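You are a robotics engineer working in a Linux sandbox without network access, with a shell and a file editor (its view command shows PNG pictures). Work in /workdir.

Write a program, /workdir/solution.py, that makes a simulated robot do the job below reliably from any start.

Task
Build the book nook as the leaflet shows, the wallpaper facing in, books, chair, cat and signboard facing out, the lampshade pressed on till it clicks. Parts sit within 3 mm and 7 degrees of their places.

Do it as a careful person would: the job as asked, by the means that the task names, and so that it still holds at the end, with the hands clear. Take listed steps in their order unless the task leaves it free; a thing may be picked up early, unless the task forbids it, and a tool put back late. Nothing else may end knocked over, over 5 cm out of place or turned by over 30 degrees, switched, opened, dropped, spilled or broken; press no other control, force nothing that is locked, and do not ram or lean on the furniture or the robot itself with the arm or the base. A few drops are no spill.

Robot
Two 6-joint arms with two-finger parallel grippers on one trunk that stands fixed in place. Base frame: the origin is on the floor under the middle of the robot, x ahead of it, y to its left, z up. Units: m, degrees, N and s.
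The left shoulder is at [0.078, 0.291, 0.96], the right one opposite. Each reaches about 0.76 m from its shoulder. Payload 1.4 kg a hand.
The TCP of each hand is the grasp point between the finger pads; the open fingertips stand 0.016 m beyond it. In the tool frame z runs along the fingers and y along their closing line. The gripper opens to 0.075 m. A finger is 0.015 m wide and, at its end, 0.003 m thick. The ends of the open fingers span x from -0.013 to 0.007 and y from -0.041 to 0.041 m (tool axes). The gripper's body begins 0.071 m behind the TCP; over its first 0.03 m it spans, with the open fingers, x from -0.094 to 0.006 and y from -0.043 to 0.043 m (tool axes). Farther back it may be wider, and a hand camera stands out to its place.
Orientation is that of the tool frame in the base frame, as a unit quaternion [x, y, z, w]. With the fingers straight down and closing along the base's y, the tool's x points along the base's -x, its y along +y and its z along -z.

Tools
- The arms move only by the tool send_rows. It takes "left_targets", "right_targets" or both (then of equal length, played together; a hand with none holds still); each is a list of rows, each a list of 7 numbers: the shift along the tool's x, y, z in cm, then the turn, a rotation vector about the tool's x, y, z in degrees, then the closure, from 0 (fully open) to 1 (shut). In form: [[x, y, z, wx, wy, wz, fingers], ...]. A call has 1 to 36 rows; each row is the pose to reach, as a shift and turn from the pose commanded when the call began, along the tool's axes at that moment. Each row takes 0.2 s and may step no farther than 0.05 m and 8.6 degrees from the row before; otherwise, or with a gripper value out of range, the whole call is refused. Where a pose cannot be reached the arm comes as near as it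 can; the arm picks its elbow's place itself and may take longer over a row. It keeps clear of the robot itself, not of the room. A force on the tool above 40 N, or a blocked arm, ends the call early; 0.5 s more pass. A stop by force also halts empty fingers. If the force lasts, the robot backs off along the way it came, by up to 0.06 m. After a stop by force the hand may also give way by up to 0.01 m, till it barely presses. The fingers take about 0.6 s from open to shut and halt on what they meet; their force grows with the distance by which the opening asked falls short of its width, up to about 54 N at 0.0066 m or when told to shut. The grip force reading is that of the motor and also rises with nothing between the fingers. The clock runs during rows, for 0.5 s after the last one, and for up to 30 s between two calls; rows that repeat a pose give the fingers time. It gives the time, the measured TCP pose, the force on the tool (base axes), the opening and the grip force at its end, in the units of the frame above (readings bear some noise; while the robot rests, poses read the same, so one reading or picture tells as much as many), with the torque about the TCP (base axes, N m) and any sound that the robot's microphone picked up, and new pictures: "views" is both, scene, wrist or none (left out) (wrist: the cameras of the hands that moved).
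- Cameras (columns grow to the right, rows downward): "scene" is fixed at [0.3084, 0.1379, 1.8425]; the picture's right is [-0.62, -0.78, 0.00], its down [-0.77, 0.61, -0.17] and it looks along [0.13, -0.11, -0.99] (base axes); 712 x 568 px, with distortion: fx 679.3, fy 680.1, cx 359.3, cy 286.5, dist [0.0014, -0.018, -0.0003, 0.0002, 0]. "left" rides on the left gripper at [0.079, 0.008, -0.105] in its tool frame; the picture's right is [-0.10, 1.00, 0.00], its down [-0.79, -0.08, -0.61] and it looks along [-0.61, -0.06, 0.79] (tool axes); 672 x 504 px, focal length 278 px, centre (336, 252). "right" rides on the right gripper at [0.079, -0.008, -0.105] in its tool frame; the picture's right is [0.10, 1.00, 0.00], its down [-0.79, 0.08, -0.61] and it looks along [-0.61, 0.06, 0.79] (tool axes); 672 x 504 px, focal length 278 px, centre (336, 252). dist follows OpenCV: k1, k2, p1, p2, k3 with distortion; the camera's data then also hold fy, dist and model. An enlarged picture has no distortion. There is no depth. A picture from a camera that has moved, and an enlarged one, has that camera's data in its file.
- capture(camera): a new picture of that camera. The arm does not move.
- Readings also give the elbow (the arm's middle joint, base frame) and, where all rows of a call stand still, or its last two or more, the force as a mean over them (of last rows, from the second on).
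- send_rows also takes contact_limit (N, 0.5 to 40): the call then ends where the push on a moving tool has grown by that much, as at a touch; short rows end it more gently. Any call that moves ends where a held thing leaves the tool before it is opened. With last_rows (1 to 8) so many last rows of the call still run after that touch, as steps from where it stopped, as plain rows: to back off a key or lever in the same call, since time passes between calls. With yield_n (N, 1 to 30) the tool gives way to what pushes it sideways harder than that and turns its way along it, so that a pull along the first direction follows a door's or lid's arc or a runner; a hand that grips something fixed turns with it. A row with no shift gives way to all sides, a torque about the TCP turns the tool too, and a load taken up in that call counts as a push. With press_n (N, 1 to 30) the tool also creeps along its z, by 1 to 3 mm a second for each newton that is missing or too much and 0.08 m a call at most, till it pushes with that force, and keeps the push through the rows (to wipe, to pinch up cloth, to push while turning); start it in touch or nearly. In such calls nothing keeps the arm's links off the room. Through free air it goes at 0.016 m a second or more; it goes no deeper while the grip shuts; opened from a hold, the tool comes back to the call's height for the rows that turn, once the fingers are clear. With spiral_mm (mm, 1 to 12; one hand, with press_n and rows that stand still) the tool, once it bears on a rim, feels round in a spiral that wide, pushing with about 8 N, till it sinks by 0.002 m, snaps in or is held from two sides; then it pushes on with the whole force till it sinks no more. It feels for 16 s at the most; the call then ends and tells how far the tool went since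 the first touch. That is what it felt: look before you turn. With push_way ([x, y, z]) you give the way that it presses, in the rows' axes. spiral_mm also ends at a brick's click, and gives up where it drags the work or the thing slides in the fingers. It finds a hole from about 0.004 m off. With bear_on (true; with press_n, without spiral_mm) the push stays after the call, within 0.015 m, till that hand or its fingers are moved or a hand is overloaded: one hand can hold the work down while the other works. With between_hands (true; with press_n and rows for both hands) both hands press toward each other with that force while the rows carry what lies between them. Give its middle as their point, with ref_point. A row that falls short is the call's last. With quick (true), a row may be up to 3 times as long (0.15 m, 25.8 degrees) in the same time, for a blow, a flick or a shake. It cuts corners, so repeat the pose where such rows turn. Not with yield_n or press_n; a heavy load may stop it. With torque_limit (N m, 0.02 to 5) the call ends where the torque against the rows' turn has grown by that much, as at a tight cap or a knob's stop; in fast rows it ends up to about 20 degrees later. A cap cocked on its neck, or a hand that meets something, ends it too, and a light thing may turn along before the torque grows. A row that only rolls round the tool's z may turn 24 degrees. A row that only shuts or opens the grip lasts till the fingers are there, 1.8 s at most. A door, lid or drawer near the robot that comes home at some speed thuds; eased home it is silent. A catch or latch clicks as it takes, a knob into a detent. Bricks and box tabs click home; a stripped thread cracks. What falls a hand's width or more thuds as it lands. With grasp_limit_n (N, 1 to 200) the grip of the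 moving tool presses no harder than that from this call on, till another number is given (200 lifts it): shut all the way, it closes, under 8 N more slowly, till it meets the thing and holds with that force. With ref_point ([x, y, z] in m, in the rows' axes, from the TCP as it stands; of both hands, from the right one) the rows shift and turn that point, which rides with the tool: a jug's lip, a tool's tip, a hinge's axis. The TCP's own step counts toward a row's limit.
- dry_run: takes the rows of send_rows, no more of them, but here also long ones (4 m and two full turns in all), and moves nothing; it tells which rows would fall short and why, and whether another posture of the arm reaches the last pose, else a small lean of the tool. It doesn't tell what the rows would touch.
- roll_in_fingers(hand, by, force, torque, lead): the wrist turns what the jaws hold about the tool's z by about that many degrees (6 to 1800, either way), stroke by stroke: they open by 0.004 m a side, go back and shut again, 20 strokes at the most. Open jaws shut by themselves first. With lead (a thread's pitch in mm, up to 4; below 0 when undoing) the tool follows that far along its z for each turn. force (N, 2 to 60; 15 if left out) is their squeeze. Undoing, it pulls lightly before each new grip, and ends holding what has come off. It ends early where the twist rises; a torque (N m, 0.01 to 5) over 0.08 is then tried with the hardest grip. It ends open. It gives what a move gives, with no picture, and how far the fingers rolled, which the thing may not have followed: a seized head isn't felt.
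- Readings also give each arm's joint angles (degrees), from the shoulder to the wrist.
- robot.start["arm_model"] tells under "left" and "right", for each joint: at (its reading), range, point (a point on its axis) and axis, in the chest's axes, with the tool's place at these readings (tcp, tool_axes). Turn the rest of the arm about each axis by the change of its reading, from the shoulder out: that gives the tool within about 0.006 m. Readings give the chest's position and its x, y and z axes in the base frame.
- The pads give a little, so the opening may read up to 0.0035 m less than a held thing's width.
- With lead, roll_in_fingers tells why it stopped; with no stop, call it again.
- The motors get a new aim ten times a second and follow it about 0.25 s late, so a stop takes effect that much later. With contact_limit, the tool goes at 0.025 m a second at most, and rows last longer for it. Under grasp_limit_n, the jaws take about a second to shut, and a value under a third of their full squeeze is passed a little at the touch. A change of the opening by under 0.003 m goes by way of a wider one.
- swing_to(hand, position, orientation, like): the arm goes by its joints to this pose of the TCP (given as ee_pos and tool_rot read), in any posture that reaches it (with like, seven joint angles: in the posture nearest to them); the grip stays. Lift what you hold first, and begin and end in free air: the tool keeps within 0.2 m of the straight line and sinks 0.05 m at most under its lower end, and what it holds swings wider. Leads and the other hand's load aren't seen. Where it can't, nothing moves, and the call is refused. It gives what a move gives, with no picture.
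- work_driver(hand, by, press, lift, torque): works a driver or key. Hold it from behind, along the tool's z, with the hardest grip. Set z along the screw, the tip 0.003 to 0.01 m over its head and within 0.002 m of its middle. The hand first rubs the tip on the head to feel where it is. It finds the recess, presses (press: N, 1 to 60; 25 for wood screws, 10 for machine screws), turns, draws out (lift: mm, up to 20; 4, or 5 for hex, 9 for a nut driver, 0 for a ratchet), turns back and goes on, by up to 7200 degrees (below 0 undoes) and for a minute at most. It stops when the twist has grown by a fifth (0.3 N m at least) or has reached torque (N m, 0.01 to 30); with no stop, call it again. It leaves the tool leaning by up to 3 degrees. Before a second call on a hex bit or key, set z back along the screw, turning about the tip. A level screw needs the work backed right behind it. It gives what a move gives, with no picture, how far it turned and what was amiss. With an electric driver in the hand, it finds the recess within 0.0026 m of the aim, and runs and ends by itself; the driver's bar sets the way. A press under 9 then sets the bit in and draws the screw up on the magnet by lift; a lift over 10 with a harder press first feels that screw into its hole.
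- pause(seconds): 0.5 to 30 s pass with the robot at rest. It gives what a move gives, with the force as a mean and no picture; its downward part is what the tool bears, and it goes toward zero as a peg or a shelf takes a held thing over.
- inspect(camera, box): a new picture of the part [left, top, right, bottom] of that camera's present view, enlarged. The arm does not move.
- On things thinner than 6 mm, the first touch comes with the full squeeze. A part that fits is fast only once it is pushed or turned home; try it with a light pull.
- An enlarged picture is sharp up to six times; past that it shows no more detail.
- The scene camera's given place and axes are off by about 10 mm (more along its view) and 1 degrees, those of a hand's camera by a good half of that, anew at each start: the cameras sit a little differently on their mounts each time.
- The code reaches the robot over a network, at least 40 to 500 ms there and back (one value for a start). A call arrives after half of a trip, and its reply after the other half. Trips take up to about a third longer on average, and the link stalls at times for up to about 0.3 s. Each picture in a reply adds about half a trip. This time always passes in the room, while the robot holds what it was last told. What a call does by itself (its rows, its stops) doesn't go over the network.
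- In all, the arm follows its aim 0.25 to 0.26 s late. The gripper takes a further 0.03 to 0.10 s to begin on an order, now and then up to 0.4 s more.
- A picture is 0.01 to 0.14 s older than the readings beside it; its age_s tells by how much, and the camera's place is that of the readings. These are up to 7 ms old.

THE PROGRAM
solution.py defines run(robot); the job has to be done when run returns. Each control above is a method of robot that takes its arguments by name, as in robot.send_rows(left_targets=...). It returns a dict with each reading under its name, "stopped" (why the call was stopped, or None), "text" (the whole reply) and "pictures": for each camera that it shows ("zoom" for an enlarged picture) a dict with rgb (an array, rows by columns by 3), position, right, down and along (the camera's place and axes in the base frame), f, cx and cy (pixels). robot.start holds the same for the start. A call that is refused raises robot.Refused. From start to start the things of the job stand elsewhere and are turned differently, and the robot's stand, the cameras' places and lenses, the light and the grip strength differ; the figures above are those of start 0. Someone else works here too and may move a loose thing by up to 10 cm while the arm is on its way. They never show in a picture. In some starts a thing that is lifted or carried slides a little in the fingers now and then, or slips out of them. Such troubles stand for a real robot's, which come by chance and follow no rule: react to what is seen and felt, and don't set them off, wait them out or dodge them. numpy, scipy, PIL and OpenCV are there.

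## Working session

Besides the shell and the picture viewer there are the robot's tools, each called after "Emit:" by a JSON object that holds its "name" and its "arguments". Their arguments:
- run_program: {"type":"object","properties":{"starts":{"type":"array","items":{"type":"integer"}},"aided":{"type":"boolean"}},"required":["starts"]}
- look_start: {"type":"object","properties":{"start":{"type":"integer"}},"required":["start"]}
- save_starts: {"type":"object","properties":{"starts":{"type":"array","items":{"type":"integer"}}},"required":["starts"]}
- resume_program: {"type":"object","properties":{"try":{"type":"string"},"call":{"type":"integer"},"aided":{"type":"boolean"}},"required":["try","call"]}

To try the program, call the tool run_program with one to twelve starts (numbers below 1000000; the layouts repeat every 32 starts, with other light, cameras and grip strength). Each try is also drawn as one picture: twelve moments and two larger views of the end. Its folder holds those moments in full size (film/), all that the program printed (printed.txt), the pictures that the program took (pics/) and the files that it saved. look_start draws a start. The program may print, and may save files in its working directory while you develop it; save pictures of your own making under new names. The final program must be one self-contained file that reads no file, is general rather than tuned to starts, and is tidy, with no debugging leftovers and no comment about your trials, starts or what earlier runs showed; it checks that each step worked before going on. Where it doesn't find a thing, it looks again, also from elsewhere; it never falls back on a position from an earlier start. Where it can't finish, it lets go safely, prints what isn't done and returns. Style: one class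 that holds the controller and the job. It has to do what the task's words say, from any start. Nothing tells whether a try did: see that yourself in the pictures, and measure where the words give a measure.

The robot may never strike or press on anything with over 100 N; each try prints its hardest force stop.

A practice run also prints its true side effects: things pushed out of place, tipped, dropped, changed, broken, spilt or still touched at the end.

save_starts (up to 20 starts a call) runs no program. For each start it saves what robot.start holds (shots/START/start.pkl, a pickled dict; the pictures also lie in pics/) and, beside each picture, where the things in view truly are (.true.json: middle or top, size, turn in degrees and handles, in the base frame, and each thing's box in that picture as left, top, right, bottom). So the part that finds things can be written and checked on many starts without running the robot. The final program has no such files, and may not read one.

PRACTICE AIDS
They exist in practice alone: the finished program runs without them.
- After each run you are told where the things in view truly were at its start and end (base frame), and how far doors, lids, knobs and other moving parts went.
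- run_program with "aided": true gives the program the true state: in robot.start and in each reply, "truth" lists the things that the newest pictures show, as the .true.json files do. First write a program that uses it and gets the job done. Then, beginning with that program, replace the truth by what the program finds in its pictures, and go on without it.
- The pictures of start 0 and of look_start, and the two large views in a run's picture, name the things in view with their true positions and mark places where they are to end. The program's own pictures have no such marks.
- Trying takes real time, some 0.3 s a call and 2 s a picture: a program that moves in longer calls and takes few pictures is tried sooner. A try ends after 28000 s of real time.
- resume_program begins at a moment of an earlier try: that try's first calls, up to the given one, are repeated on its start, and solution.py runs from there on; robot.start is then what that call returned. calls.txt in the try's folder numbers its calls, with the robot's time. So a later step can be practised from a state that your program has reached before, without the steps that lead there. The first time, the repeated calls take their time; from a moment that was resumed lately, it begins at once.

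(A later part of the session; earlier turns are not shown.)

```bash
cd /workdir && cat runs/022_start*/log.txt | sed 's/  */ /g'
```

```text
stretch [-19.6 49.7 56. 73.9 -0.1 -87.9]
camera-tool [-0.4 -0.7 -0. -0.1 -0. 0.1]
stretch plain 0 mean [ 0.1 0.3 0.5 -0.5 0.3 -1.1] sd [0.8 0.7 1.5 0.7 0.2 1.4]
stretch sweep 0.175 mean [-0.3 -0.3 -0.6 -0. 0.2 -0.4] sd [0.6 0.6 1.1 0.5 0.5 0.8]
fold [-25.4 26. 99.4 43. 1.7 8.7]
camera-tool [0.6 0.4 0. 0. 0.1 0.1]
fold plain 0 mean [-0.05 -0.01 -0.34 -0.48 0.46 -0.04] sd [0.7 0.5 1. 0.5 0.4 0.7]
fold sweep 0.2 mean [ 0.13 -0.11 -0. 0.37 -0.02 -0.09] sd [0.6 0.4 0.5 0.7 0.6 0.6]
lean [-23.1 59. 40.3 47.2 9.3 13.8]
camera-tool [ 0.11 0.37 -0.06 0.05 0.03 -0.03]
lean plain 0 mean [-0.3 0.1 -1.3 -0.7 -0.1 -2.3] sd [0.9 0.7 1.7 0.5 0.7 2.1]
lean sweep 0.125 mean [ 0.1 -0.2 -1.9 -0.2 0.1 -2.4] sd [0.6 0.6 1.3 0.8 0.5 1.4]
stretch [-19.7 49.8 55.7 74.4 -0.3 -87.9]
camera-tool [-0.7 0.5 0.2 -0. 0.1 -0.1]
stretch plain 0 mean [-0.1 0.1 0.4 0.5 0.3 -0.1] sd [0.7 0.9 1.6 0.9 0.4 1.7]
stretch sweep 0.175 mean [-0.1 -0.2 -0.8 0.1 -0. -0.8] sd [0.6 0.9 1.2 0.6 0.4 0.7]
fold [-25.3 25.9 99.4 43.2 1.6 8.9]
camera-tool [-0.24 -0.35 0.02 -0.07 -0.06 -0.02]
fold plain 0 mean [-0.7 0.1 -0.6 -0.3 0.2 -0.6] sd [0.8 0.6 1. 0.8 0.5 0.8]
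fold sweep 0.2 mean [-0.15 0.08 -0.35 -0.27 -0.03 0.49] sd [0.3 0.7 0.7 0.5 0.5 0.8]
lean [-23.4 59.6 39. 48.2 9.3 13.9]
camera-tool [-0.5 0.7 -0.4 -0.1 -0. -0. ]
lean plain 0 mean [-0.5 0.3 -0.3 -0.3 -0.1 -1.5] sd [1.3 1. 3.8 0.9 0.5 1.9]
lean sweep 0.125 mean [-1.2 1.1 -4.3 -1.3 0.8 -3.6] sd [0.8 0.7 1.8 0.6 0.8 1.1]
```

```bash
cd /workdir && ls && wc -l src/*.py && cat mk.sh && cat src/geom.py src/vision.py
```

```text
__pycache__
exp
mk.sh
pics
runs
shots
solution.py
src
src_018
start0
tmp
   190 src/arm.py
   116 src/belief.py
   174 src/eyes.py
    92 src/geom.py
   869 src/job.py
   261 src/kit.py
   224 src/room.py
   294 src/vision.py
  2220 total
#!/bin/bash
cat src/geom.py src/vision.py src/kit.py src/belief.py src/arm.py $(ls src/room.py src/eyes.py src/plan.py src/job.py 2>/dev/null) $(for e in "$@"; do echo exp/$e.py; done) > solution.py; python3 -m py_compile solution.py; date
import functools
import itertools
import math
from types import SimpleNamespace

import cv2
import numpy as np
from scipy.spatial import ConvexHull
from scipy.spatial.transform import Rotation

RAD = math.pi / 180
MM = 0.001
UP = np.array([0.0, 0.0, 1.0])


def pose(rotation=None, position=(0, 0, 0)):
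    T = np.eye(4)
    if rotation is not None:
        T[:3, :3] = rotation
    T[:3, 3] = position
    return T


def shift(x=0.0, y=0.0, z=0.0):
    return pose(None, (x, y, z))


def turn(axis, angle):
    c, s = math.cos(angle), math.sin(angle)
    i, j = (axis + 1) % 3, (axis + 2) % 3
    T = np.eye(4)
    T[i, i], T[i, j], T[j, i], T[j, j] = c, -s, s, c
    return T


def upright(x, y, z, yaw):
    return shift(x, y, z) @ turn(2, yaw)


def inv(T):
    return pose(T[:3, :3].T, -T[:3, :3].T @ T[:3, 3])


def apply(T, points):
    return np.asarray(points) @ T[:3, :3].T + T[:3, 3]


def from_vector(v):
    """Pose from a shift and a rotation vector."""
    return pose(cv2.Rodrigues(np.array(v[3:6], float))[0], v[:3])


def from_vectors(vectors):
    poses = np.tile(np.eye(4), (len(vectors), 1, 1))
    poses[:, :3, 3] = vectors[:, :3]
    if vectors.shape[1] > 3:
        poses[:, :3, :3] = Rotation.from_rotvec(vectors[:, 3:]).as_matrix()
    return poses


def to_vector(T):
    return np.r_[T[:3, 3], Rotation.from_matrix(T[:3, :3]).as_rotvec()]


def blend(A, B, s):
    return A @ from_vector(s * to_vector(inv(A) @ B))


def yaw_of(T):
    return math.atan2(T[1, 0], T[0, 0])


def tilt_of(T):
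    return math.acos(min(1.0, T[2, 2]))


def wrap(angle):
    return (angle + math.pi) % (2 * math.pi) - math.pi


def is_off(A, B, millimetres, degrees):
    """Whether two poses differ by more than this, seen from above."""
    return math.dist(A[:2, 3], B[:2, 3]) > millimetres * MM or abs(yaw_of(inv(A) @ B)) > degrees * RAD


def unit(v):
    return v / np.maximum(np.linalg.norm(v, axis=-1, keepdims=True), 1e-12)


def tool_pose(position, heading, lean):
    """Fingers down and leaning toward the heading; the closing line stays level."""
    return shift(*position) @ turn(2, heading) @ turn(1, math.pi - lean)


# ---------------------------------------------------------------- solids and pictures

UNKNOWN = (math.nan,) * 3


class Solid:
    """A convex piece, given by its corners in mm. Its paint is a colour, or a function of place and normal."""

    def __init__(self, corners, paint, outline=True):
        points = np.array(corners, float) * MM
        hull = ConvexHull(points)
        self.points, self.paint = points[hull.vertices], paint
        self.planes = hull.equations[np.unique(np.round(hull.equations, 5) + 0.0, axis=0, return_index=True)[1]]
        self.centre = (points.min(0) + points.max(0)) / 2
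        self.radius = np.linalg.norm(points - self.centre, axis=1).max()
        edges = []
        for face, (tri, others) in enumerate(zip(hull.simplices, hull.neighbors)):
            for k, other in enumerate(others):
                n, m = hull.equations[face, :3], hull.equations[other, :3]
                if outline and other > face and n @ m < 0.9999:
                    edges.append([points[tri[k - 1]], points[tri[k - 2]], n, m])
        self.edges = np.array(edges).reshape(-1, 4, 3)

    def colours(self, points, normals):
        return self.paint(points / MM, normals) if callable(self.paint) else self.paint


def box(xs, ys, zs, paint, outline=True):
    return Solid([(x, y, z) for x in xs for y in ys for z in zs], paint, outline)


def lathe(profile, paint, at=(0, 0), sides=24, outline=True):
    """A convex solid of revolution through the (radius, height) pairs."""
    a = np.arange(sides) * 2 * math.pi / sides
    grow = 2 / (1 + math.cos(math.pi / sides))
    return Solid([(at[0] + grow * r * c, at[1] + grow * r * s, z)
                  for r, z in profile for c, s in zip(np.cos(a), np.sin(a))], paint, outline)


def rectangle(x, y, width, height):
    return np.array([(-1, -1), (1, -1), (1, 1), (-1, 1), (-1, -1)]) * (width / 2, height / 2) + (x, y)


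def ellipse(x, y, a, b):
    t = np.linspace(0, 2 * math.pi, 65)
    return np.c_[x + a * np.cos(t), y + b * np.sin(t)]


def marks(lines, axis, level, side):
    """Lines drawn on the face at this level of an axis, which looks to this side, as edges."""
    normal = side * np.eye(3)[axis]
    lines = [np.insert(np.array(line, float), axis, level, axis=1) * MM for line in lines]
    return np.array([[a, b, normal, normal] for line in lines for a, b in zip(line, line[1:])])


class Shape:
    def __init__(self, solids, *drawn):
        self.solids = solids
        self.edges = np.concatenate([s.edges for s in solids] + list(drawn))
        bend = (self.edges[:, 2] * self.edges[:, 3]).sum(1)
        self.crease = (bend < 0.85) | (bend > 0.99999)
        self.points = np.concatenate([s.points for s in solids])
        self.low, self.high = self.points.min(0), self.points.max(0)
        self.corners = np.array([(x, y, z) for x in (self.low[0], self.high[0]) for y in (self.low[1], self.high[1])
                                 for z in (self.low[2], self.high[2])])
        self.centres = np.array([s.centre for s in solids])
        self.radii = np.array([s.radius for s in solids])


def shape_cloud(shape):
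    """Points along the edges of a shape, some 5 mm apart."""
    ends = np.concatenate([solid.edges[:, :2] for solid in shape.solids])
    points = np.concatenate([np.linspace(a, b, int(np.linalg.norm(b - a) / (5 * MM)) + 2) for a, b in ends] + [shape.points])
    return points[np.unique(np.round(points / (4 * MM)), axis=0, return_index=True)[1]]


class Body:
    def __init__(self, shape, at, name=""):
        self.shape, self.pose, self.name = shape, at, name


def cast(eye, rays, bodies, shrink=0.0):
    """Distance, colour and normal of what each ray meets first."""
    depth = np.full(len(rays), np.inf)
    colour, normal = np.full((len(rays), 3), np.nan), np.zeros((len(rays), 3))
    for body in bodies:
        R = body.pose[:3, :3]
        origin, ways = (eye - body.pose[:3, 3]) @ R, rays @ R
        to = body.shape.centres - origin
        near = (to ** 2).sum(1)[:, None] - (to @ ways.T) ** 2 < body.shape.radii[:, None] ** 2
        for k in np.flatnonzero(near.any(1)):
            solid, i = body.shape.solids[k], np.flatnonzero(near[k])
            slope = ways[i] @ solid.planes[:, :3].T
            t = -(solid.planes[:, :3] @ origin + solid.planes[:, 3] + shrink) / np.where(slope == 0, 1e-12, slope)
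            entries = np.where(slope < 0, t, -np.inf)
            face, enter = entries.argmax(1), entries.max(1)
            hit = (enter > 0) & (enter < np.where(slope >= 0, t, np.inf).min(1)) & (enter < depth[i])
            if hit.any():
                i, n = i[hit], solid.planes[face[hit], :3]
                depth[i], normal[i] = enter[hit], n @ R.T
                colour[i] = solid.colours(origin + ways[i] * enter[hit, None], n)
    return depth, colour, normal


def logs(rgb):
    return np.log(np.asarray(rgb, np.float32) + 8)


def chroma(log_rgb):
    return log_rgb[..., ::2] - log_rgb[..., 1:2]


class View:
    """A picture and the pose of its camera (x right, y down, z along the view)."""

    def __init__(self, picture, at=None, balance=(0, 0, 0)):
        self.rgb = picture["rgb"]
        axes = np.array([picture["right"], picture["down"], picture["along"]]).T
        self.given = pose(Rotation.from_matrix(axes).as_matrix(), picture["position"])
        self.pose = self.given if at is None else at
        self.f = np.array([picture["f"], picture.get("fy", picture["f"])])
        self.centre = np.array([picture["cx"], picture["cy"]]) - 0.5
        self.size = np.array(self.rgb.shape[1::-1])
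        self.balance = np.array(balance, np.float32)
        self.smooth = cv2.GaussianBlur(self.rgb.astype(np.float32), (0, 0), 0.6)

    @property
    def eye(self):
        return self.pose[:3, 3]

    def project(self, points):
        c = (points - self.eye) @ self.pose[:3, :3]
        return c[..., :2] / np.maximum(c[..., 2:], 1e-3) * self.f + self.centre

    def rays(self, pixels):
        d = (np.asarray(pixels) - self.centre) / self.f
        return unit(np.concatenate([d, np.ones_like(d[..., :1])], -1)) @ self.pose[:3, :3].T

    def on_level(self, pixels, z):
        rays = self.rays(pixels)
        return self.eye + rays * (z - self.eye[2]) / rays[..., 2:]

    def inside(self, pixels, margin=3):
        return ((pixels > margin) & (pixels < self.size - 1 - margin)).all(-1)

    def sample(self, pixels):
        p = pixels.astype(np.float32)
        return cv2.remap(self.smooth, p[..., 0], p[..., 1], cv2.INTER_LINEAR, borderMode=cv2.BORDER_REPLICATE)


def visible_edges(view, targets, others, most):
    """Points on the edges that the view should show: place, pixel, image normal and the colours on both sides."""
    ends = []
    for body in targets:
        edges = body.shape.edges
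        sight = unit(apply(inv(body.pose), view.eye) - edges[:, 0])
        one, two = (sight * edges[:, 2]).sum(1), (sight * edges[:, 3]).sum(1)
        keep = (one * two < 0) | (body.shape.crease & (np.minimum(one, two) > 0.12))
        ends.append(apply(body.pose, edges[keep, :2]))
    ends = np.concatenate(ends)
    middle = np.maximum((ends.mean(1) - view.eye) @ view.pose[:3, 2], 0.04)
    sight = unit(ends.mean(1) - view.eye)
    length = np.linalg.norm(np.cross(ends[:, 1] - ends[:, 0], sight), axis=1) * view.f[0] / middle
    total = np.cumsum(length)
    s = np.arange(2, total[-1] if len(total) else 0, 4.0)
    k = np.searchsorted(total, s)
    way = ends[k, 1] - ends[k, 0]
    points = ends[k, 1] - way * ((total[k] - s) / length[k])[:, None]
    keep = np.flatnonzero(view.inside(view.project(points)) & ((points - view.eye) @ view.pose[:3, 2] > 0.03))
    keep = keep[np.linspace(0, len(keep) - 1, min(len(keep), most)).astype(int)]
    points, way = points[keep], unit(way[keep])
    bodies = list(targets) + list(others)
    distance = np.linalg.norm(points - view.eye, axis=1)
    keep = cast(view.eye, unit(points - view.eye), bodies, 0.12 * MM)[0] > distance
    points, way, distance = points[keep], way[keep], distance[keep]
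    pixels = view.project(points)
    along = unit(view.project(points + way * 1e-5) - pixels)
    across = along[:, ::-1] * (-1, 1)
    depth, colour, normal = (a.reshape(2, len(points), *a.shape[1:]) for a in cast(
        view.eye, view.rays(np.concatenate([pixels - 2 * across, pixels + 2 * across])), bodies))
    step = 25 * distance / view.f[0]
    same = ((np.nan_to_num(colour[0]) == np.nan_to_num(colour[1])).all(1) & ((normal[0] * normal[1]).sum(1) > 0.9)
            & (np.abs(np.minimum(depth, 9)[0] - np.minimum(depth, 9)[1]) < step))
    keep = ~same & (depth.min(0) > distance - step)
    return points[keep], pixels[keep], across[keep], colour[:, keep]


def edge_candidates(view, pixels, across, colours, reach):
    """Where, across each expected edge, the picture has steps, and how well each fits the expected colours."""
    s = np.arange(-reach - 4, reach + 5)
    line = pixels[:, None] + across[:, None] * s[:, None]
    along = across[:, None, ::-1] * (1, -1)
    rgb = sum(view.sample(line + along * t) for t in (-2.4, -1.2, 0, 1.2, 2.4)) / 5
    level = logs(rgb) + view.balance
    slope = np.linalg.norm(rgb[:, 4:-2] - rgb[:, 2:-4], axis=2)
    before, at, after = slope[:, :-2], slope[:, 1:-1], slope[:, 2:]
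    peak = (at >= before) & (at > after) & view.inside(line[:, 4:-4], 1)
    offset = s[4:-4] + 0.5 * (before - after) / np.minimum(before - 2 * at + after, -1e-6)
    contrast = at / (rgb[:, 4:-4].mean(2) + 40)
    weight = peak * contrast ** 2 / (contrast ** 2 + 0.16 ** 2)
    for seen, wanted in ((level[:, 1:-7], colours[0]), (level[:, 7:-1], colours[1])):
        spread = 0.2 ** 2 + (4 * np.exp(-seen.mean(2))) ** 2
        miss = ((chroma(seen) - chroma(logs(wanted))[:, None]) ** 2).sum(2) / spread
        miss += (np.maximum(np.abs(seen.mean(2) - logs(wanted).mean(1)[:, None]) - 0.6, 0) / 0.35) ** 2
        weight = weight * np.where(np.isnan(miss), 0.7, 0.25 + 0.75 * np.exp(-0.5 * miss))
    best = np.argsort(-weight, axis=1)[:, :2 + reach // 3]
    weight = np.take_along_axis(weight, best, 1)
    return np.where(weight > 0, np.take_along_axis(offset, best, 1), 1e3), weight


class Fit:
    """Lays bodies that move as one onto the edges in a view. Riders move with them, the others stay; both may hide them.

    The unknown is a small shift and turn in the first body's frame, with the covariance expected beforehand.
    Afterwards: motion (base frame), support (share of the edges that were found) and count (edge points in sight).
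    """

    def __init__(self, view, bodies, covariance, others=(), riders=()):
        self.view, self.frame, self.bodies, self.riders, self.others = view, bodies[0].pose, bodies, riders, list(others)
        self.covariance, self.prior = covariance, np.linalg.inv(covariance)
        self.vector = np.zeros(6)
        self.support, self.count, self.evidence = 0.0, 0, np.zeros((6, 6))

    @property
    def motion(self):
        return self.frame @ from_vector(self.vector) @ inv(self.frame)

    def gather(self, reach):
        view, motion = self.view, self.motion
        bodies, riders = ([Body(one.shape, motion @ one.pose) for one in some] for some in (self.bodies, self.riders))
        points, pixels, across, colours = visible_edges(view, bodies, riders + self.others, 450 + 50 * len(bodies))
        self.count = len(points)
        if self.count < 12:
            return None
        c = (points - view.eye) @ view.pose[:3, :3]
        g = across * view.f / c[:, 2:]
        g = np.c_[g, -(g * c[:, :2]).sum(1) / c[:, 2]] @ view.pose[:3, :3].T
        rows = np.c_[g, np.cross(points - bodies[0].pose[:3, 3], g)] @ np.kron(np.eye(2), self.frame[:3, :3])
        return rows, *edge_candidates(view, pixels, across, colours, reach)

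    @staticmethod
    def match(found, step, sigma):
        rows, offsets, weights = found
        return weights * np.exp(-0.5 * ((offsets - (rows @ step)[:, None]) / sigma) ** 2)

    def descend(self, found, step, sigmas):
        rows, offsets, _ = found
        for sigma in sigmas:
            match = self.match(found, step, sigma)
            total = match.sum(1) + 0.08
            trust = min(1.0, 150 / len(rows)) / max(sigma, 0.7) ** 2
            self.evidence = trust * rows.T @ (rows * (match.sum(1) / total)[:, None])
            pull = trust * rows.T @ ((match * offsets).sum(1) / total)
            step = np.linalg.solve(self.evidence + self.prior, pull - self.prior @ self.vector)
        return step

    def merit(self, found, step, sigma):
        v = self.vector + step
        return 60 * np.log(1 + self.match(found, step, sigma).max(1) / 0.15).mean() - 0.5 * v @ self.prior @ v

    def search(self, reach):
        """Tries the shifts that move the outline by up to so many pixels, and refines the best few."""
        found = self.gather(int(reach * 1.2) + 3)
        if found:
            rows = found[0]
            root = np.linalg.cholesky(self.covariance)
            gain, axes = np.linalg.eigh(root.T @ rows.T @ rows @ root / len(rows))
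            axes, gain = root @ axes[:, -3:], np.sqrt(2 * np.maximum(gain[-3:], 1e-9))
            pitch = max(2.0, reach / 7)
            ticks = [np.arange(-n, n + 1) * pitch / g for g in gain for n in [int(min(reach, 3 * g) / pitch)]]
            ticks[0] = ticks[0][np.abs(ticks[0]) * gain[0] < 3.5 * pitch]
            steps = np.stack(np.meshgrid(*ticks), -1).reshape(-1, 3) @ axes.T
            few = [a[::max(1, len(rows) // 150)] for a in found]
            order = list(np.argsort([-self.merit(few, step, 0.8 * pitch) for step in steps]))
            tried = []
            while order and len(tried) < 5:
                first = steps[order[0]]
                tried.append(self.descend(found, first, np.geomspace(1.2 * pitch, 1.0, 14)))
                order = [k for k in order if np.sqrt(np.mean((few[0] @ (steps[k] - first)) ** 2)) > 1.2 * pitch]
            self.vector = self.vector + max(tried, key=lambda step: self.merit(found, step, 1.2))
        return self.refine()

    def refine(self, rounds=((7, 2.5), (4, 1.2))):
        for reach, sigma in rounds:
            found = self.gather(reach)
            if not found:
                self.support = 0.0
                return self
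            step = self.descend(found, np.zeros(6), np.geomspace(sigma, 0.8, 8))
            self.vector = self.vector + step
            self.support = float(np.minimum(self.match(found, step, 1.0).max(1) / 0.25, 1).mean())
        return self
```

```bash
cd /workdir && cat src/kit.py src/belief.py
```

```text
# ---------------------------------------------------------------- the kit, in mm; the front of a part is its -y

TABLE_Z = 0.74
PLY, SLOT, TAB, PEG, BOARD, SHELF = 4.9, 5.4, 9.0, 4.5, 15.0, 30.0
MAT, OAK, BIRCH, CHAR, CUT = (125, 150, 120), (210, 155, 87), (215, 175, 118), (38, 30, 22), (85, 65, 50)
BRASS, WALNUT, OCHRE, BLACK = (115, 95, 25), (82, 60, 43), (160, 115, 42), (30, 30, 30)
FLOOR_PEGS = [(-56, 43), (-20, 43), (56, 42), (10, 14), (30, 14), (-28, -8), (20, -28)]


def peg(x, y, z, paint=(190, 150, 100)):
    return lathe([(2.5, z), (2.5, z + 2.4), (1.9, z + 3.8), (0.8, z + PEG)], paint, (x, y), 12)


def coat(ground, axis, side, *areas, rest=None):
    """Paint with convex areas of other colours on the faces that look to this side of an axis."""
    def paint(points, normals):
        colour = np.tile(np.array(ground, float), (len(points), 1))
        flat = np.delete(points, axis, axis=1)
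        for line, shade in areas:
            way, to = np.diff(line, axis=0), flat[:, None] - line[:-1]
            colour[(way[:, 0] * to[..., 1] >= way[:, 1] * to[..., 0]).all(1)] = shade
        away = normals[:, axis] * side < 0.5
        colour[away] = ground if rest is None else rest(normals[away])
        return colour
    return paint


def plywood(ground=(150, 115, 70), *areas):
    return coat(ground, 1, -1, *areas, rest=lambda n: np.where(n[:, 1:2] > 0.5, (150, 115, 70), CUT))


def plate(outline, paint):
    return Solid([(x, y, z) for x, z in outline for y in (-PLY / 2, PLY / 2)], paint)


def mirrored(outline):
    return [(side * x, z) for x, z in outline for side in (-1, 1)]


def tab(x, width, z=0.0, length=-TAB):
    end = z + length
    half = [(width / 2, z), (width / 2, end - math.copysign(1.3, length)), (width / 2 - 1.3, end)]
    return plate(np.array(mirrored(half)) + (x, 0), plywood())


def rounded(width, low, high, radius):
    corners = ((1, high - radius), (-1, high - radius), (-1, low + radius), (1, low + radius))
    line = [(side * (width / 2 - radius) + radius * math.cos(a), z + radius * math.sin(a))
            for k, (side, z) in enumerate(corners) for a in (k + np.arange(5) / 4) * math.pi / 2]
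    return np.array(line + line[:1])


def cushion(xs, ys, zs, radius=3.1):
    a = np.radians([0, 30, 60, 90])
    ways = np.array([(math.cos(u) * math.cos(v), math.sin(u) * math.cos(v), math.sin(v)) for u in a for v in a])
    return Solid(np.concatenate([(x, y, z) + radius * (ways - 1) * (i, j, k) for x, i in zip(xs, (-1, 1))
                                 for y, j in zip(ys, (-1, 1)) for z, k in zip(zs, (-1, 1))]), OCHRE)


def tube(path, radius, paint):
    ball = radius * unit(np.array([way for way in np.ndindex(3, 3, 3) if way != (1, 1, 1)]) - 1.0)
    return [Solid(np.r_[ball + (a[0], 0, a[1]), ball + (b[0], 0, b[1])], paint) for a, b in zip(path, path[1:])]


def board(length, width, colour, areas=(), pegs=()):
    """A floor plate or rack: a dark cut edge over a paler base."""
    xs, ys = (-length / 2, length / 2), (-width / 2, width / 2)
    top = box(xs, ys, (-10, 0), coat(colour, 2, 1, *areas, rest=lambda n: CHAR))
    solids = [top, box(xs, ys, (-BOARD, -10), UNKNOWN, False)] + [peg(x, y, 0) for x, y in pegs]
    return Shape(solids, *([marks([line for line, _ in areas], 2, 0, 1)] if areas else []))


def floor_shape():
    red = (187, 76, 61)
    rug = [(ellipse(7, -10, 46 - inset, 36 - inset), colour) for inset, colour in
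           ((0, red), (4.1, (245, 220, 160)), (5.8, red), (9.5, (85, 105, 105)), (12.4, red))]
    slots = [(x, 60, 20.9, SLOT) for x in (-40, 40)] + [(x, y, SLOT, 20.9) for x in (-75, 75) for y in (-35, 35)]
    slots += [(-50, -46, 16.9, SLOT), (20, -60, 12.9, SLOT), (56, -60, 12.9, SLOT)]
    return board(170, 140, OAK, rug + [(rectangle(*slot), CHAR) for slot in slots], FLOOR_PEGS)


def shelf_shape(colour, pegs):
    books = rectangle(0, 17.05, 51, 19.9)
    case = box((-28, 28), (-9.95, 9.95), (0, SHELF), coat(colour, 1, -1, (books, UNKNOWN)))
    return Shape([case] + [peg(x, 0, SHELF) for x in pegs], marks([books], 1, -9.95, -1))


def turned(colour, *profiles, top=None, sides=24):
    return Shape([lathe(profile, colour, sides=sides) for profile in profiles] + ([top] if top else []))


def chair_shape():
    return Shape([box((-18.1, 18.1), (-15, 15), (0, 5.5), (60, 42, 30)), cushion((-17, 17), (8.2, 16.1), (5.5, 42)),
                  cushion((-12.1, 12.1), (-16, 9.2), (5.5, 16)), cushion((-19.1, -12.1), (-15, 12.3), (5.5, 25.2)),
                  cushion((12.1, 19.1), (-15, 12.3), (5.5, 25.2))])


def plant_shape():
    return Shape([lathe([(6.75, 0), (8.4, 11.2), (7.5, 11.9)], (105, 60, 38)),
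                  lathe([(6, 12), (8.3, 15.6), (8.3, 19.1), (7.2, 21.2), (3.5, 24.3)], (80, 120, 60), sides=16)])


def teapot_shape():
    china = (185, 188, 172)
    belly = lathe([(6.8, 0), (8.45, 5), (8, 9.9), (5, 13.5), (2, 16.1)], china)
    return Shape([belly] + tube([(-7, 4), (-11.8, 5), (-11.8, 11), (-6, 12)], 1, china)
                 + tube([(7, 5), (11, 7), (12.7, 12.2)], 1.3, china))


def wall_shape(width, tabs, paper, frame, inner, top_tabs=(-45, 45)):
    areas = [(rectangle(0, 17, width + 2, 36), (65, 45, 25)), frame, inner]
    solids = [plate(rectangle(0, 60, width, 120), plywood(paper, *areas))]
    solids += [tab(x, 20) for x in (-tabs, tabs)] + [tab(x, 14, 120, 8) for x in top_tabs]
    return Shape(solids, marks([[(-width / 2, 35), (width / 2, 35)], frame[0], inner[0]], 1, -PLY / 2, -1))


def sign_shape():
    ink, lines = (38, 32, 42), [rounded(96 - 2 * inset, inset, 26 - inset, 4.2 - inset / 2) for inset in (1.45, 2.5)]
    face = plate(rounded(96, 0, 26, 4.2), plywood(ink, (lines[0], (130, 110, 70)), (lines[1], ink)))
    return Shape([face, tab(0, 30)], marks(lines, 1, -PLY / 2, -1))


def railing_shape():
    paint = plywood((125, 102, 65))
    bars = [(0, 2.6, 56, 5.2), (0, 23.6, 56, 5)] + [(x, 13.15, 5, 15.9) for x in (-13, 0, 13)]
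    bars += [(x, 13.15, 4.5, 15.9) for x in (-25.75, 25.75)]
    return Shape([plate(rectangle(*bar), paint) for bar in bars] + [tab(x, 12) for x in (-18, 18)])


def cat_shape():
    belly = np.maximum(ellipse(0, 8, 5.1, 9), (-9, 0))
    paint = plywood((150, 92, 35), (belly, (150, 138, 112)))
    body = mirrored([(11.9, 0), (13.5, 8.2), (12.9, 13.9), (10.5, 20), (6.2, 24.5)])
    head = mirrored([(6.2, 24.5), (8.3, 27), (8.9, 29.8), (8.2, 35.9), (3.2, 37.3)])
    ears = [[(8.2 * side, 35.9), (8 * side, 41.9), (3.2 * side, 37.3)] for side in (-1, 1)]
    return Shape([plate(outline, paint) for outline in [body, head] + ears] + [tab(0, 16)],
                 marks([belly[np.r_[-10:0, 1:43]]], 1, -PLY / 2, -1))


def beam_shape():
    slots = [rectangle(x, 0, 5.5, 15.2) for x in (-75, 75)] + [rectangle(0, 0, 31, 5.5)]
    paint = coat((125, 90, 70), 2, 1, *[(slot, UNKNOWN) for slot in slots], rest=lambda n: (60, 42, 32))
    return Shape([box((-85, 85), (-12, 12), (0, 8.8), paint)], marks(slots, 2, 8.8, 1))


def leaflet_shape():
    card = [(x, y + back, z) for x in (-210, 210) for y, z in ((0, 0), (148.5, 257.2)) for back in (0, 2)]
    prop = [(x, y, z) for x in (-208, 208) for y, z in ((5, 0), (175, 0), (150, 250))]
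    return Shape([Solid(card, (215, 215, 195)), Solid(prop, UNKNOWN, False)])


PAD, TIP = np.array([-1.5, 0, 11]) * MM, np.array([3.5, 0, 15.5]) * MM
FINGER_END = np.array([[6.5, 0, 16], [-6, 0, 16]]) * MM
LEANS = (-22.5, -15, -7.5, 0, 7.5, 15, 22.5, 30, 37.5, 43, 47, 50, 53)
DETOUR = 7.0
ALONG, ACROSS, AROUND = (0, 180), (90, 270), range(0, 360, 15)


def grips(point, width, headings=AROUND, skews=(0,), pad=PAD, extra=0.0):
    """Ways to take a part at a point where it is this wide. A skewed hand turns the part as it shuts."""
    return [SimpleNamespace(point=np.array(point) * MM, width=width * MM, heading=heading, skew=skew, pad=pad,
                            cost=extra) for heading in headings for skew in skews]


def peg_grips():
    pairs = [(np.array(a), np.array(b)) for a, b in itertools.combinations(FLOOR_PEGS, 2) if 30 < math.dist(a, b) < 55]
    return [grip for a, b in pairs for grip in grips((*(a + b) / 2, 0), math.dist(a, b) + 5,
            math.atan2(*(b - a)[::-1]) / RAD + np.array(ACROSS), pad=TIP, extra=np.linalg.norm(a + b) / 80)]


class Kind:
    """A thing of the kit: its shape, the hand's poses to hold it, and its seat (x, y, z, turn) on the floor plate.

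    Symmetry is how many of its turns look the same, 0 for a round part. Depth is how far it sinks into its seat.
    Holds of one family leave the part in the hand in the same way.
    """

    def __init__(self, name, shape, ways=(), seat=(0, 0, 0, 0), on=(), symmetry=1, depth=PEG):
        self.name, self.shape, self.on, self.symmetry, self.depth = name, shape, on, symmetry, depth * MM
        self.seat = upright(*np.array(seat[:3]) * MM, seat[3] * RAD)
        self.turns = np.array([turn(2, a * RAD) for a in range(0, 360, 360 // symmetry if symmetry else 15)])
        self.cloud = shape_cloud(shape)
        self.grips, holds, families, spans, costs = [], [], [], [], []
        for grip, lean in itertools.product(ways, LEANS):
            hold = tool_pose(grip.point, (grip.heading + grip.skew) * RAD, lean * RAD) @ shift(*-grip.pad)
            hold[2, 3] += max(0, min(1.5 * MM, grip.point[2]) - apply(hold, FINGER_END)[:, 2].min())
            self.grips.append(grip)
            holds.append(hold)
            costs.append(grip.cost + ((lean - 12) / 25) ** 2)
            families.append((*grip.point, grip.width, lean, grip.heading % (360 / symmetry) if symmetry else 0))
            x, y, z = apply(inv(hold), self.cloud).T
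            between = (x < 10 * MM) & (x > 0.9 * np.minimum(z, 0) - 24 * MM)
            spans.append(round(2 * np.abs(y[between]).max(), 3) if grip.skew else grip.width)
        self.holds, self.spans, self.costs = np.array(holds), np.array(spans), np.array(costs)
        self.skews = np.array([abs(grip.skew) / 12 for grip in self.grips])
        self.square = self.skews == 0
        self.coarse = self.square & np.array([grip.heading % 30 != 15 for grip in self.grips], bool)
        self.families = np.unique(np.array(families), axis=0, return_inverse=True)[1].ravel() if ways else None

    def by_family(self, costs):
        """The least of the holds' costs in each family, along the last axis."""
        order = np.argsort(self.families, kind="stable")
        return np.minimum.reduceat(costs[..., order], np.flatnonzero(np.diff(self.families[order], prepend=-1)), -1)


def kit():
    """The leaflet, the two racks, the floor plate and then the parts in the leaflet's order."""
    skews = (0, -13, 13, -26, 26)
    shelf = grips((0, 0, 21), 20, ALONG, skews) + grips((0, 0, 21), 56, ACROSS, skews, extra=0.3)
    chair = grips((0, 0, 17), 38.2, ACROSS, skews) + grips((0, 0, 12), 32, ALONG, skews, extra=1)
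    wall = [grip for x in (0, -25, 25) for grip in grips((x, 0, 107), PLY, ALONG, extra=abs(x) / 50)]
    lamp = turned(BRASS, [(9.8, 0), (9.8, 5.4), (4.45, 9)], [(4.45, 9), (4.45, 29.7)],
                  [(4.45, 29.7), (5.95, 34), (5.95, 47.5), (4.45, 52)], [(4.45, 52), (4.45, 62)],
                  top=peg(0, 0, 62, BRASS))
    shade = turned((205, 185, 135), [(13.7, 0), (13.3, 5), (9.2, 19.1)], sides=32)
    stool = turned((52, 98, 90), [(9.1, 0), (10.5, 12), (8, 15)])
    leg = turned(WALNUT, [(9.9, 0), (9.9, 5.6), (4.45, 9.1)], [(4.45, 9.1), (4.45, 11.3)],
                 [(4.45, 11.3), (6.5, 13.7), (6.5, 24)], top=peg(0, 0, 24))
    disc = turned((195, 155, 100), [(16.2, 0), (17, 8.6)], top=peg(0, 0, 8.6), sides=32)
    window = wall_shape(144, 40, (125, 115, 85), (rectangle(33, 77, 46, 62), (40, 30, 22)),
                        (rectangle(33, 77, 40.4, 56.4), (80, 100, 115)), ())
    picture = wall_shape(125, 35, (35, 70, 45), (rectangle(-6.5, 78.8, 40, 42.5), (130, 85, 30)),
                         (rectangle(-6.5, 78.8, 34.6, 37.1), (130, 120, 95)))
    clock = wall_shape(125, 35, (115, 48, 36), (ellipse(0, 82, 16, 16), (45, 35, 25)),
                       (ellipse(0, 82, 13.6, 13.6), (170, 170, 145)))
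    beam, side_walls = (beam_shape(), grips((0, 0, 7), 24, ALONG)), ("picture wall", "clock wall")
    teapot = grips((0, 0, 9), 16.9, [heading for heading in AROUND if not 50 < heading % 180 < 130])
    return [
        Kind("leaflet", leaflet_shape()),
        Kind("wall rack", board(160, 120, BIRCH)),
        Kind("small rack", board(260, 50, BIRCH)),
        Kind("floor", floor_shape(), peg_grips()),
        Kind("red shelf", shelf_shape((130, 52, 45), (-18, 18)), shelf, (-38, 43, 0, 0)),
        Kind("green shelf", shelf_shape((52, 92, 56), (-18, 18)), shelf, (-38, 43, SHELF, 0), ["red shelf"]),
        Kind("blue shelf", shelf_shape((48, 66, 102), (0,)), shelf, (-38, 43, 2 * SHELF, 0), ["green shelf"]),
        Kind("pot plant", plant_shape(), grips((0, 0, 13), 17), (-38, 43, 3 * SHELF, 0), ["blue shelf"], 0),
        Kind("lamp stand", lamp, grips((0, 0, 40), 11.9), (56, 42, 0, 0), symmetry=0),
        Kind("lampshade", shade, grips((0, 0, 6), 27), (56, 42, 62, 0), ["lamp stand"], 0),
        Kind("armchair", chair_shape(), chair, (20, 14, 0, 0)),
        Kind("footstool", stool, grips((0, 0, 11), 21), (20, -28, 0, 0), symmetry=0),
        Kind("table leg", leg, grips((0, 0, 19), 13), (-28, -8, 0, 0), symmetry=0),
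        Kind("table disc", disc, grips((0, 0, 7), 34), (-28, -8, 24, 0), ["table leg"], 0),
        Kind("teapot", teapot_shape(), teapot, (-28, -8, 32.6, 0), ["table disc"]),
        Kind("railing", railing_shape(), grips((0, 0, 18), PLY, ALONG), (38, -60, 0, 0), depth=TAB),
        Kind("cat", cat_shape(), grips((0, 0, 24), PLY, ALONG), (-50, -46, 0, 0), depth=TAB),
        Kind("window wall", window, wall, (0, 60, 0, 0), depth=TAB),
        Kind("picture wall", picture, wall, (-75, 0, 0, 90), depth=TAB),
        Kind("clock wall", clock, wall + grips((0, 0, 107), PLY, ALONG, skews[1:], extra=2 * DETOUR), (75, 0, 0, -90), depth=TAB),
        Kind("back beam", *beam, (0, 45, 120, 0), side_walls, 2, 8),
        Kind("front beam", *beam, (0, -45, 120, 0), side_walls, 2, 8),
        Kind("signboard", sign_shape(), grips((0, 0, 16), PLY, ALONG), (0, -45, 128.8, 0), ["front beam"], depth=TAB),
    ]


RACKED = {"clock wall": ("wall rack", 0, -42), "picture wall": ("wall rack", 0, 0), "window wall": ("wall rack", 0, 42),
          "signboard": ("small rack", -70, 0), "railing": ("small rack", 35.5, 0), "cat": ("small rack", 107.5, 0)}
BACKDROP = Body(Shape([box((-200, 1400), (-1000, 1200), (600, 660), MAT, False)]), np.eye(4))
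ROBOT_STAND = Body(Shape([box((-100, 175), (-430, 430), (700, 850), UNKNOWN, False)]
                         + [lathe([(102, 850), (102, 1250)], UNKNOWN, (60, y), 12, False) for y in (-300, 300)]), np.eye(4))


# ---------------------------------------------------------------- what is known of the places

def slight(T):
    """Shift and rotation vector of a pose that is nearly none."""
    return np.array([*T[:3, 3], (T[2, 1] - T[1, 2]) / 2, (T[0, 2] - T[2, 0]) / 2, (T[1, 0] - T[0, 1]) / 2])


def spread(level, height, tilt, yaw):
    """Six deviations from millimetres and degrees."""
    return np.array([level * MM, level * MM, height * MM, tilt * RAD, tilt * RAD, yaw * RAD])


class Belief:
    """One Kalman filter over the errors of the arms, the cameras and the things' poses, in named blocks."""

    def __init__(self):
        self.blocks, self.mean, self.covariance = {}, np.zeros(0), np.zeros((0, 0))

    def __getitem__(self, key):
        return self.mean[self.blocks[key]]

    def reset(self, key, deviations):
        if key not in self.blocks:
            self.blocks[key] = slice(len(self.mean), len(self.mean) + len(deviations))
            self.mean = np.pad(self.mean, (0, len(deviations)))
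            self.covariance = np.pad(self.covariance, (0, len(deviations)))
        self.fade(key, np.zeros(len(deviations)), deviations)

    def fade(self, key, kept, deviations, axes=None):
        """Keeps these shares of a block's values and adds new errors of these sizes, along these axes."""
        block, root = self.blocks[key], (np.eye(len(kept)) if axes is None else axes) * deviations
        self.mean[block] *= kept
        self.covariance[block] *= np.reshape(kept, (-1, 1))
        self.covariance[:, block] *= kept
        self.covariance[block, block] += root @ root.T

    def linear(self, function, keys):
        """A pose that depends on these blocks, and its derivative in its own frame."""
        T = function()
        back, slope = inv(T), np.zeros((6, len(self.mean)))
        for key in set(keys):
            for i in range(self.blocks[key].start, self.blocks[key].stop):
                self.mean[i] += 1e-5
                slope[:, i] = slight(back @ function()) / 1e-5
                self.mean[i] -= 1e-5
        return T, slope

    def variance(self, slope):
        return slope @ self.covariance @ slope.T

    def replace(self, key, slope):
        """Makes a block the error of a pose with this derivative."""
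        block, cross, own = self.blocks[key], slope @ self.covariance, self.variance(slope)
        self.mean[block] = 0
        self.covariance[block], self.covariance[:, block] = cross, cross.T
        self.covariance[block, block] = own

    def learn(self, slope, information, pull):
        """Takes in a measurement, given as its information matrix and that matrix times its value."""
        cross = self.covariance @ slope.T
        gain = cross @ np.linalg.inv(np.eye(len(slope)) + information @ slope @ cross)
        self.mean += gain @ pull
        self.covariance -= gain @ information @ cross.T
        self.covariance = (self.covariance + self.covariance.T) / 2


class Thing:
    """A thing of the kit where it is believed to be: on the table, on another thing or in a hand."""

    def __init__(self, kind, belief):
        self.kind, self.name, self.shape, self.belief = kind, kind.name, kind.shape, belief
        self.parent, self.local, self.seated = None, None, False
        belief.reset(self.name, np.ones(6))

    @property
    def known(self):
        return self.local is not None and getattr(self.parent, "known", True)

    @property
    def keys(self):
        return [self.name] + (self.parent.keys if self.parent else [])

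    @property
    def relative(self):
        return self.local @ from_vector(self.belief[self.name])

    @property
    def pose(self):
        return self.parent.pose @ self.relative if self.parent else self.relative

    @property
    def body(self):
        return Body(self.shape, self.pose, self.name)

    def put(self, parent, local, deviations):
        """Starts afresh from a pose in the parent's frame."""
        self.parent, self.local = parent, local
        self.belief.reset(self.name, deviations)

    def hand_over(self, parent):
        """Changes the parent, and keeps the pose and all that is known of it."""
        local, slope = self.belief.linear(lambda: inv(parent.pose) @ self.pose if parent else self.pose,
                                          self.keys + (parent.keys if parent else []))
        self.parent, self.local = parent, local
        self.belief.replace(self.name, slope)

    def loosen(self, deviations, axes=np.eye(3)):
        self.belief.fade(self.name, np.ones(6), deviations, np.kron(np.eye(2), axes))

    def settle(self):
        """Takes the thing to stand on the table, under the place where it is."""
        at = self.pose
        self.put(None, upright(*at[:2, 3], TABLE_Z - self.shape.low[2], yaw_of(at)),
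                 spread(2, 0.3, 0.05, 2 if self.kind.symmetry else 0.05))
```

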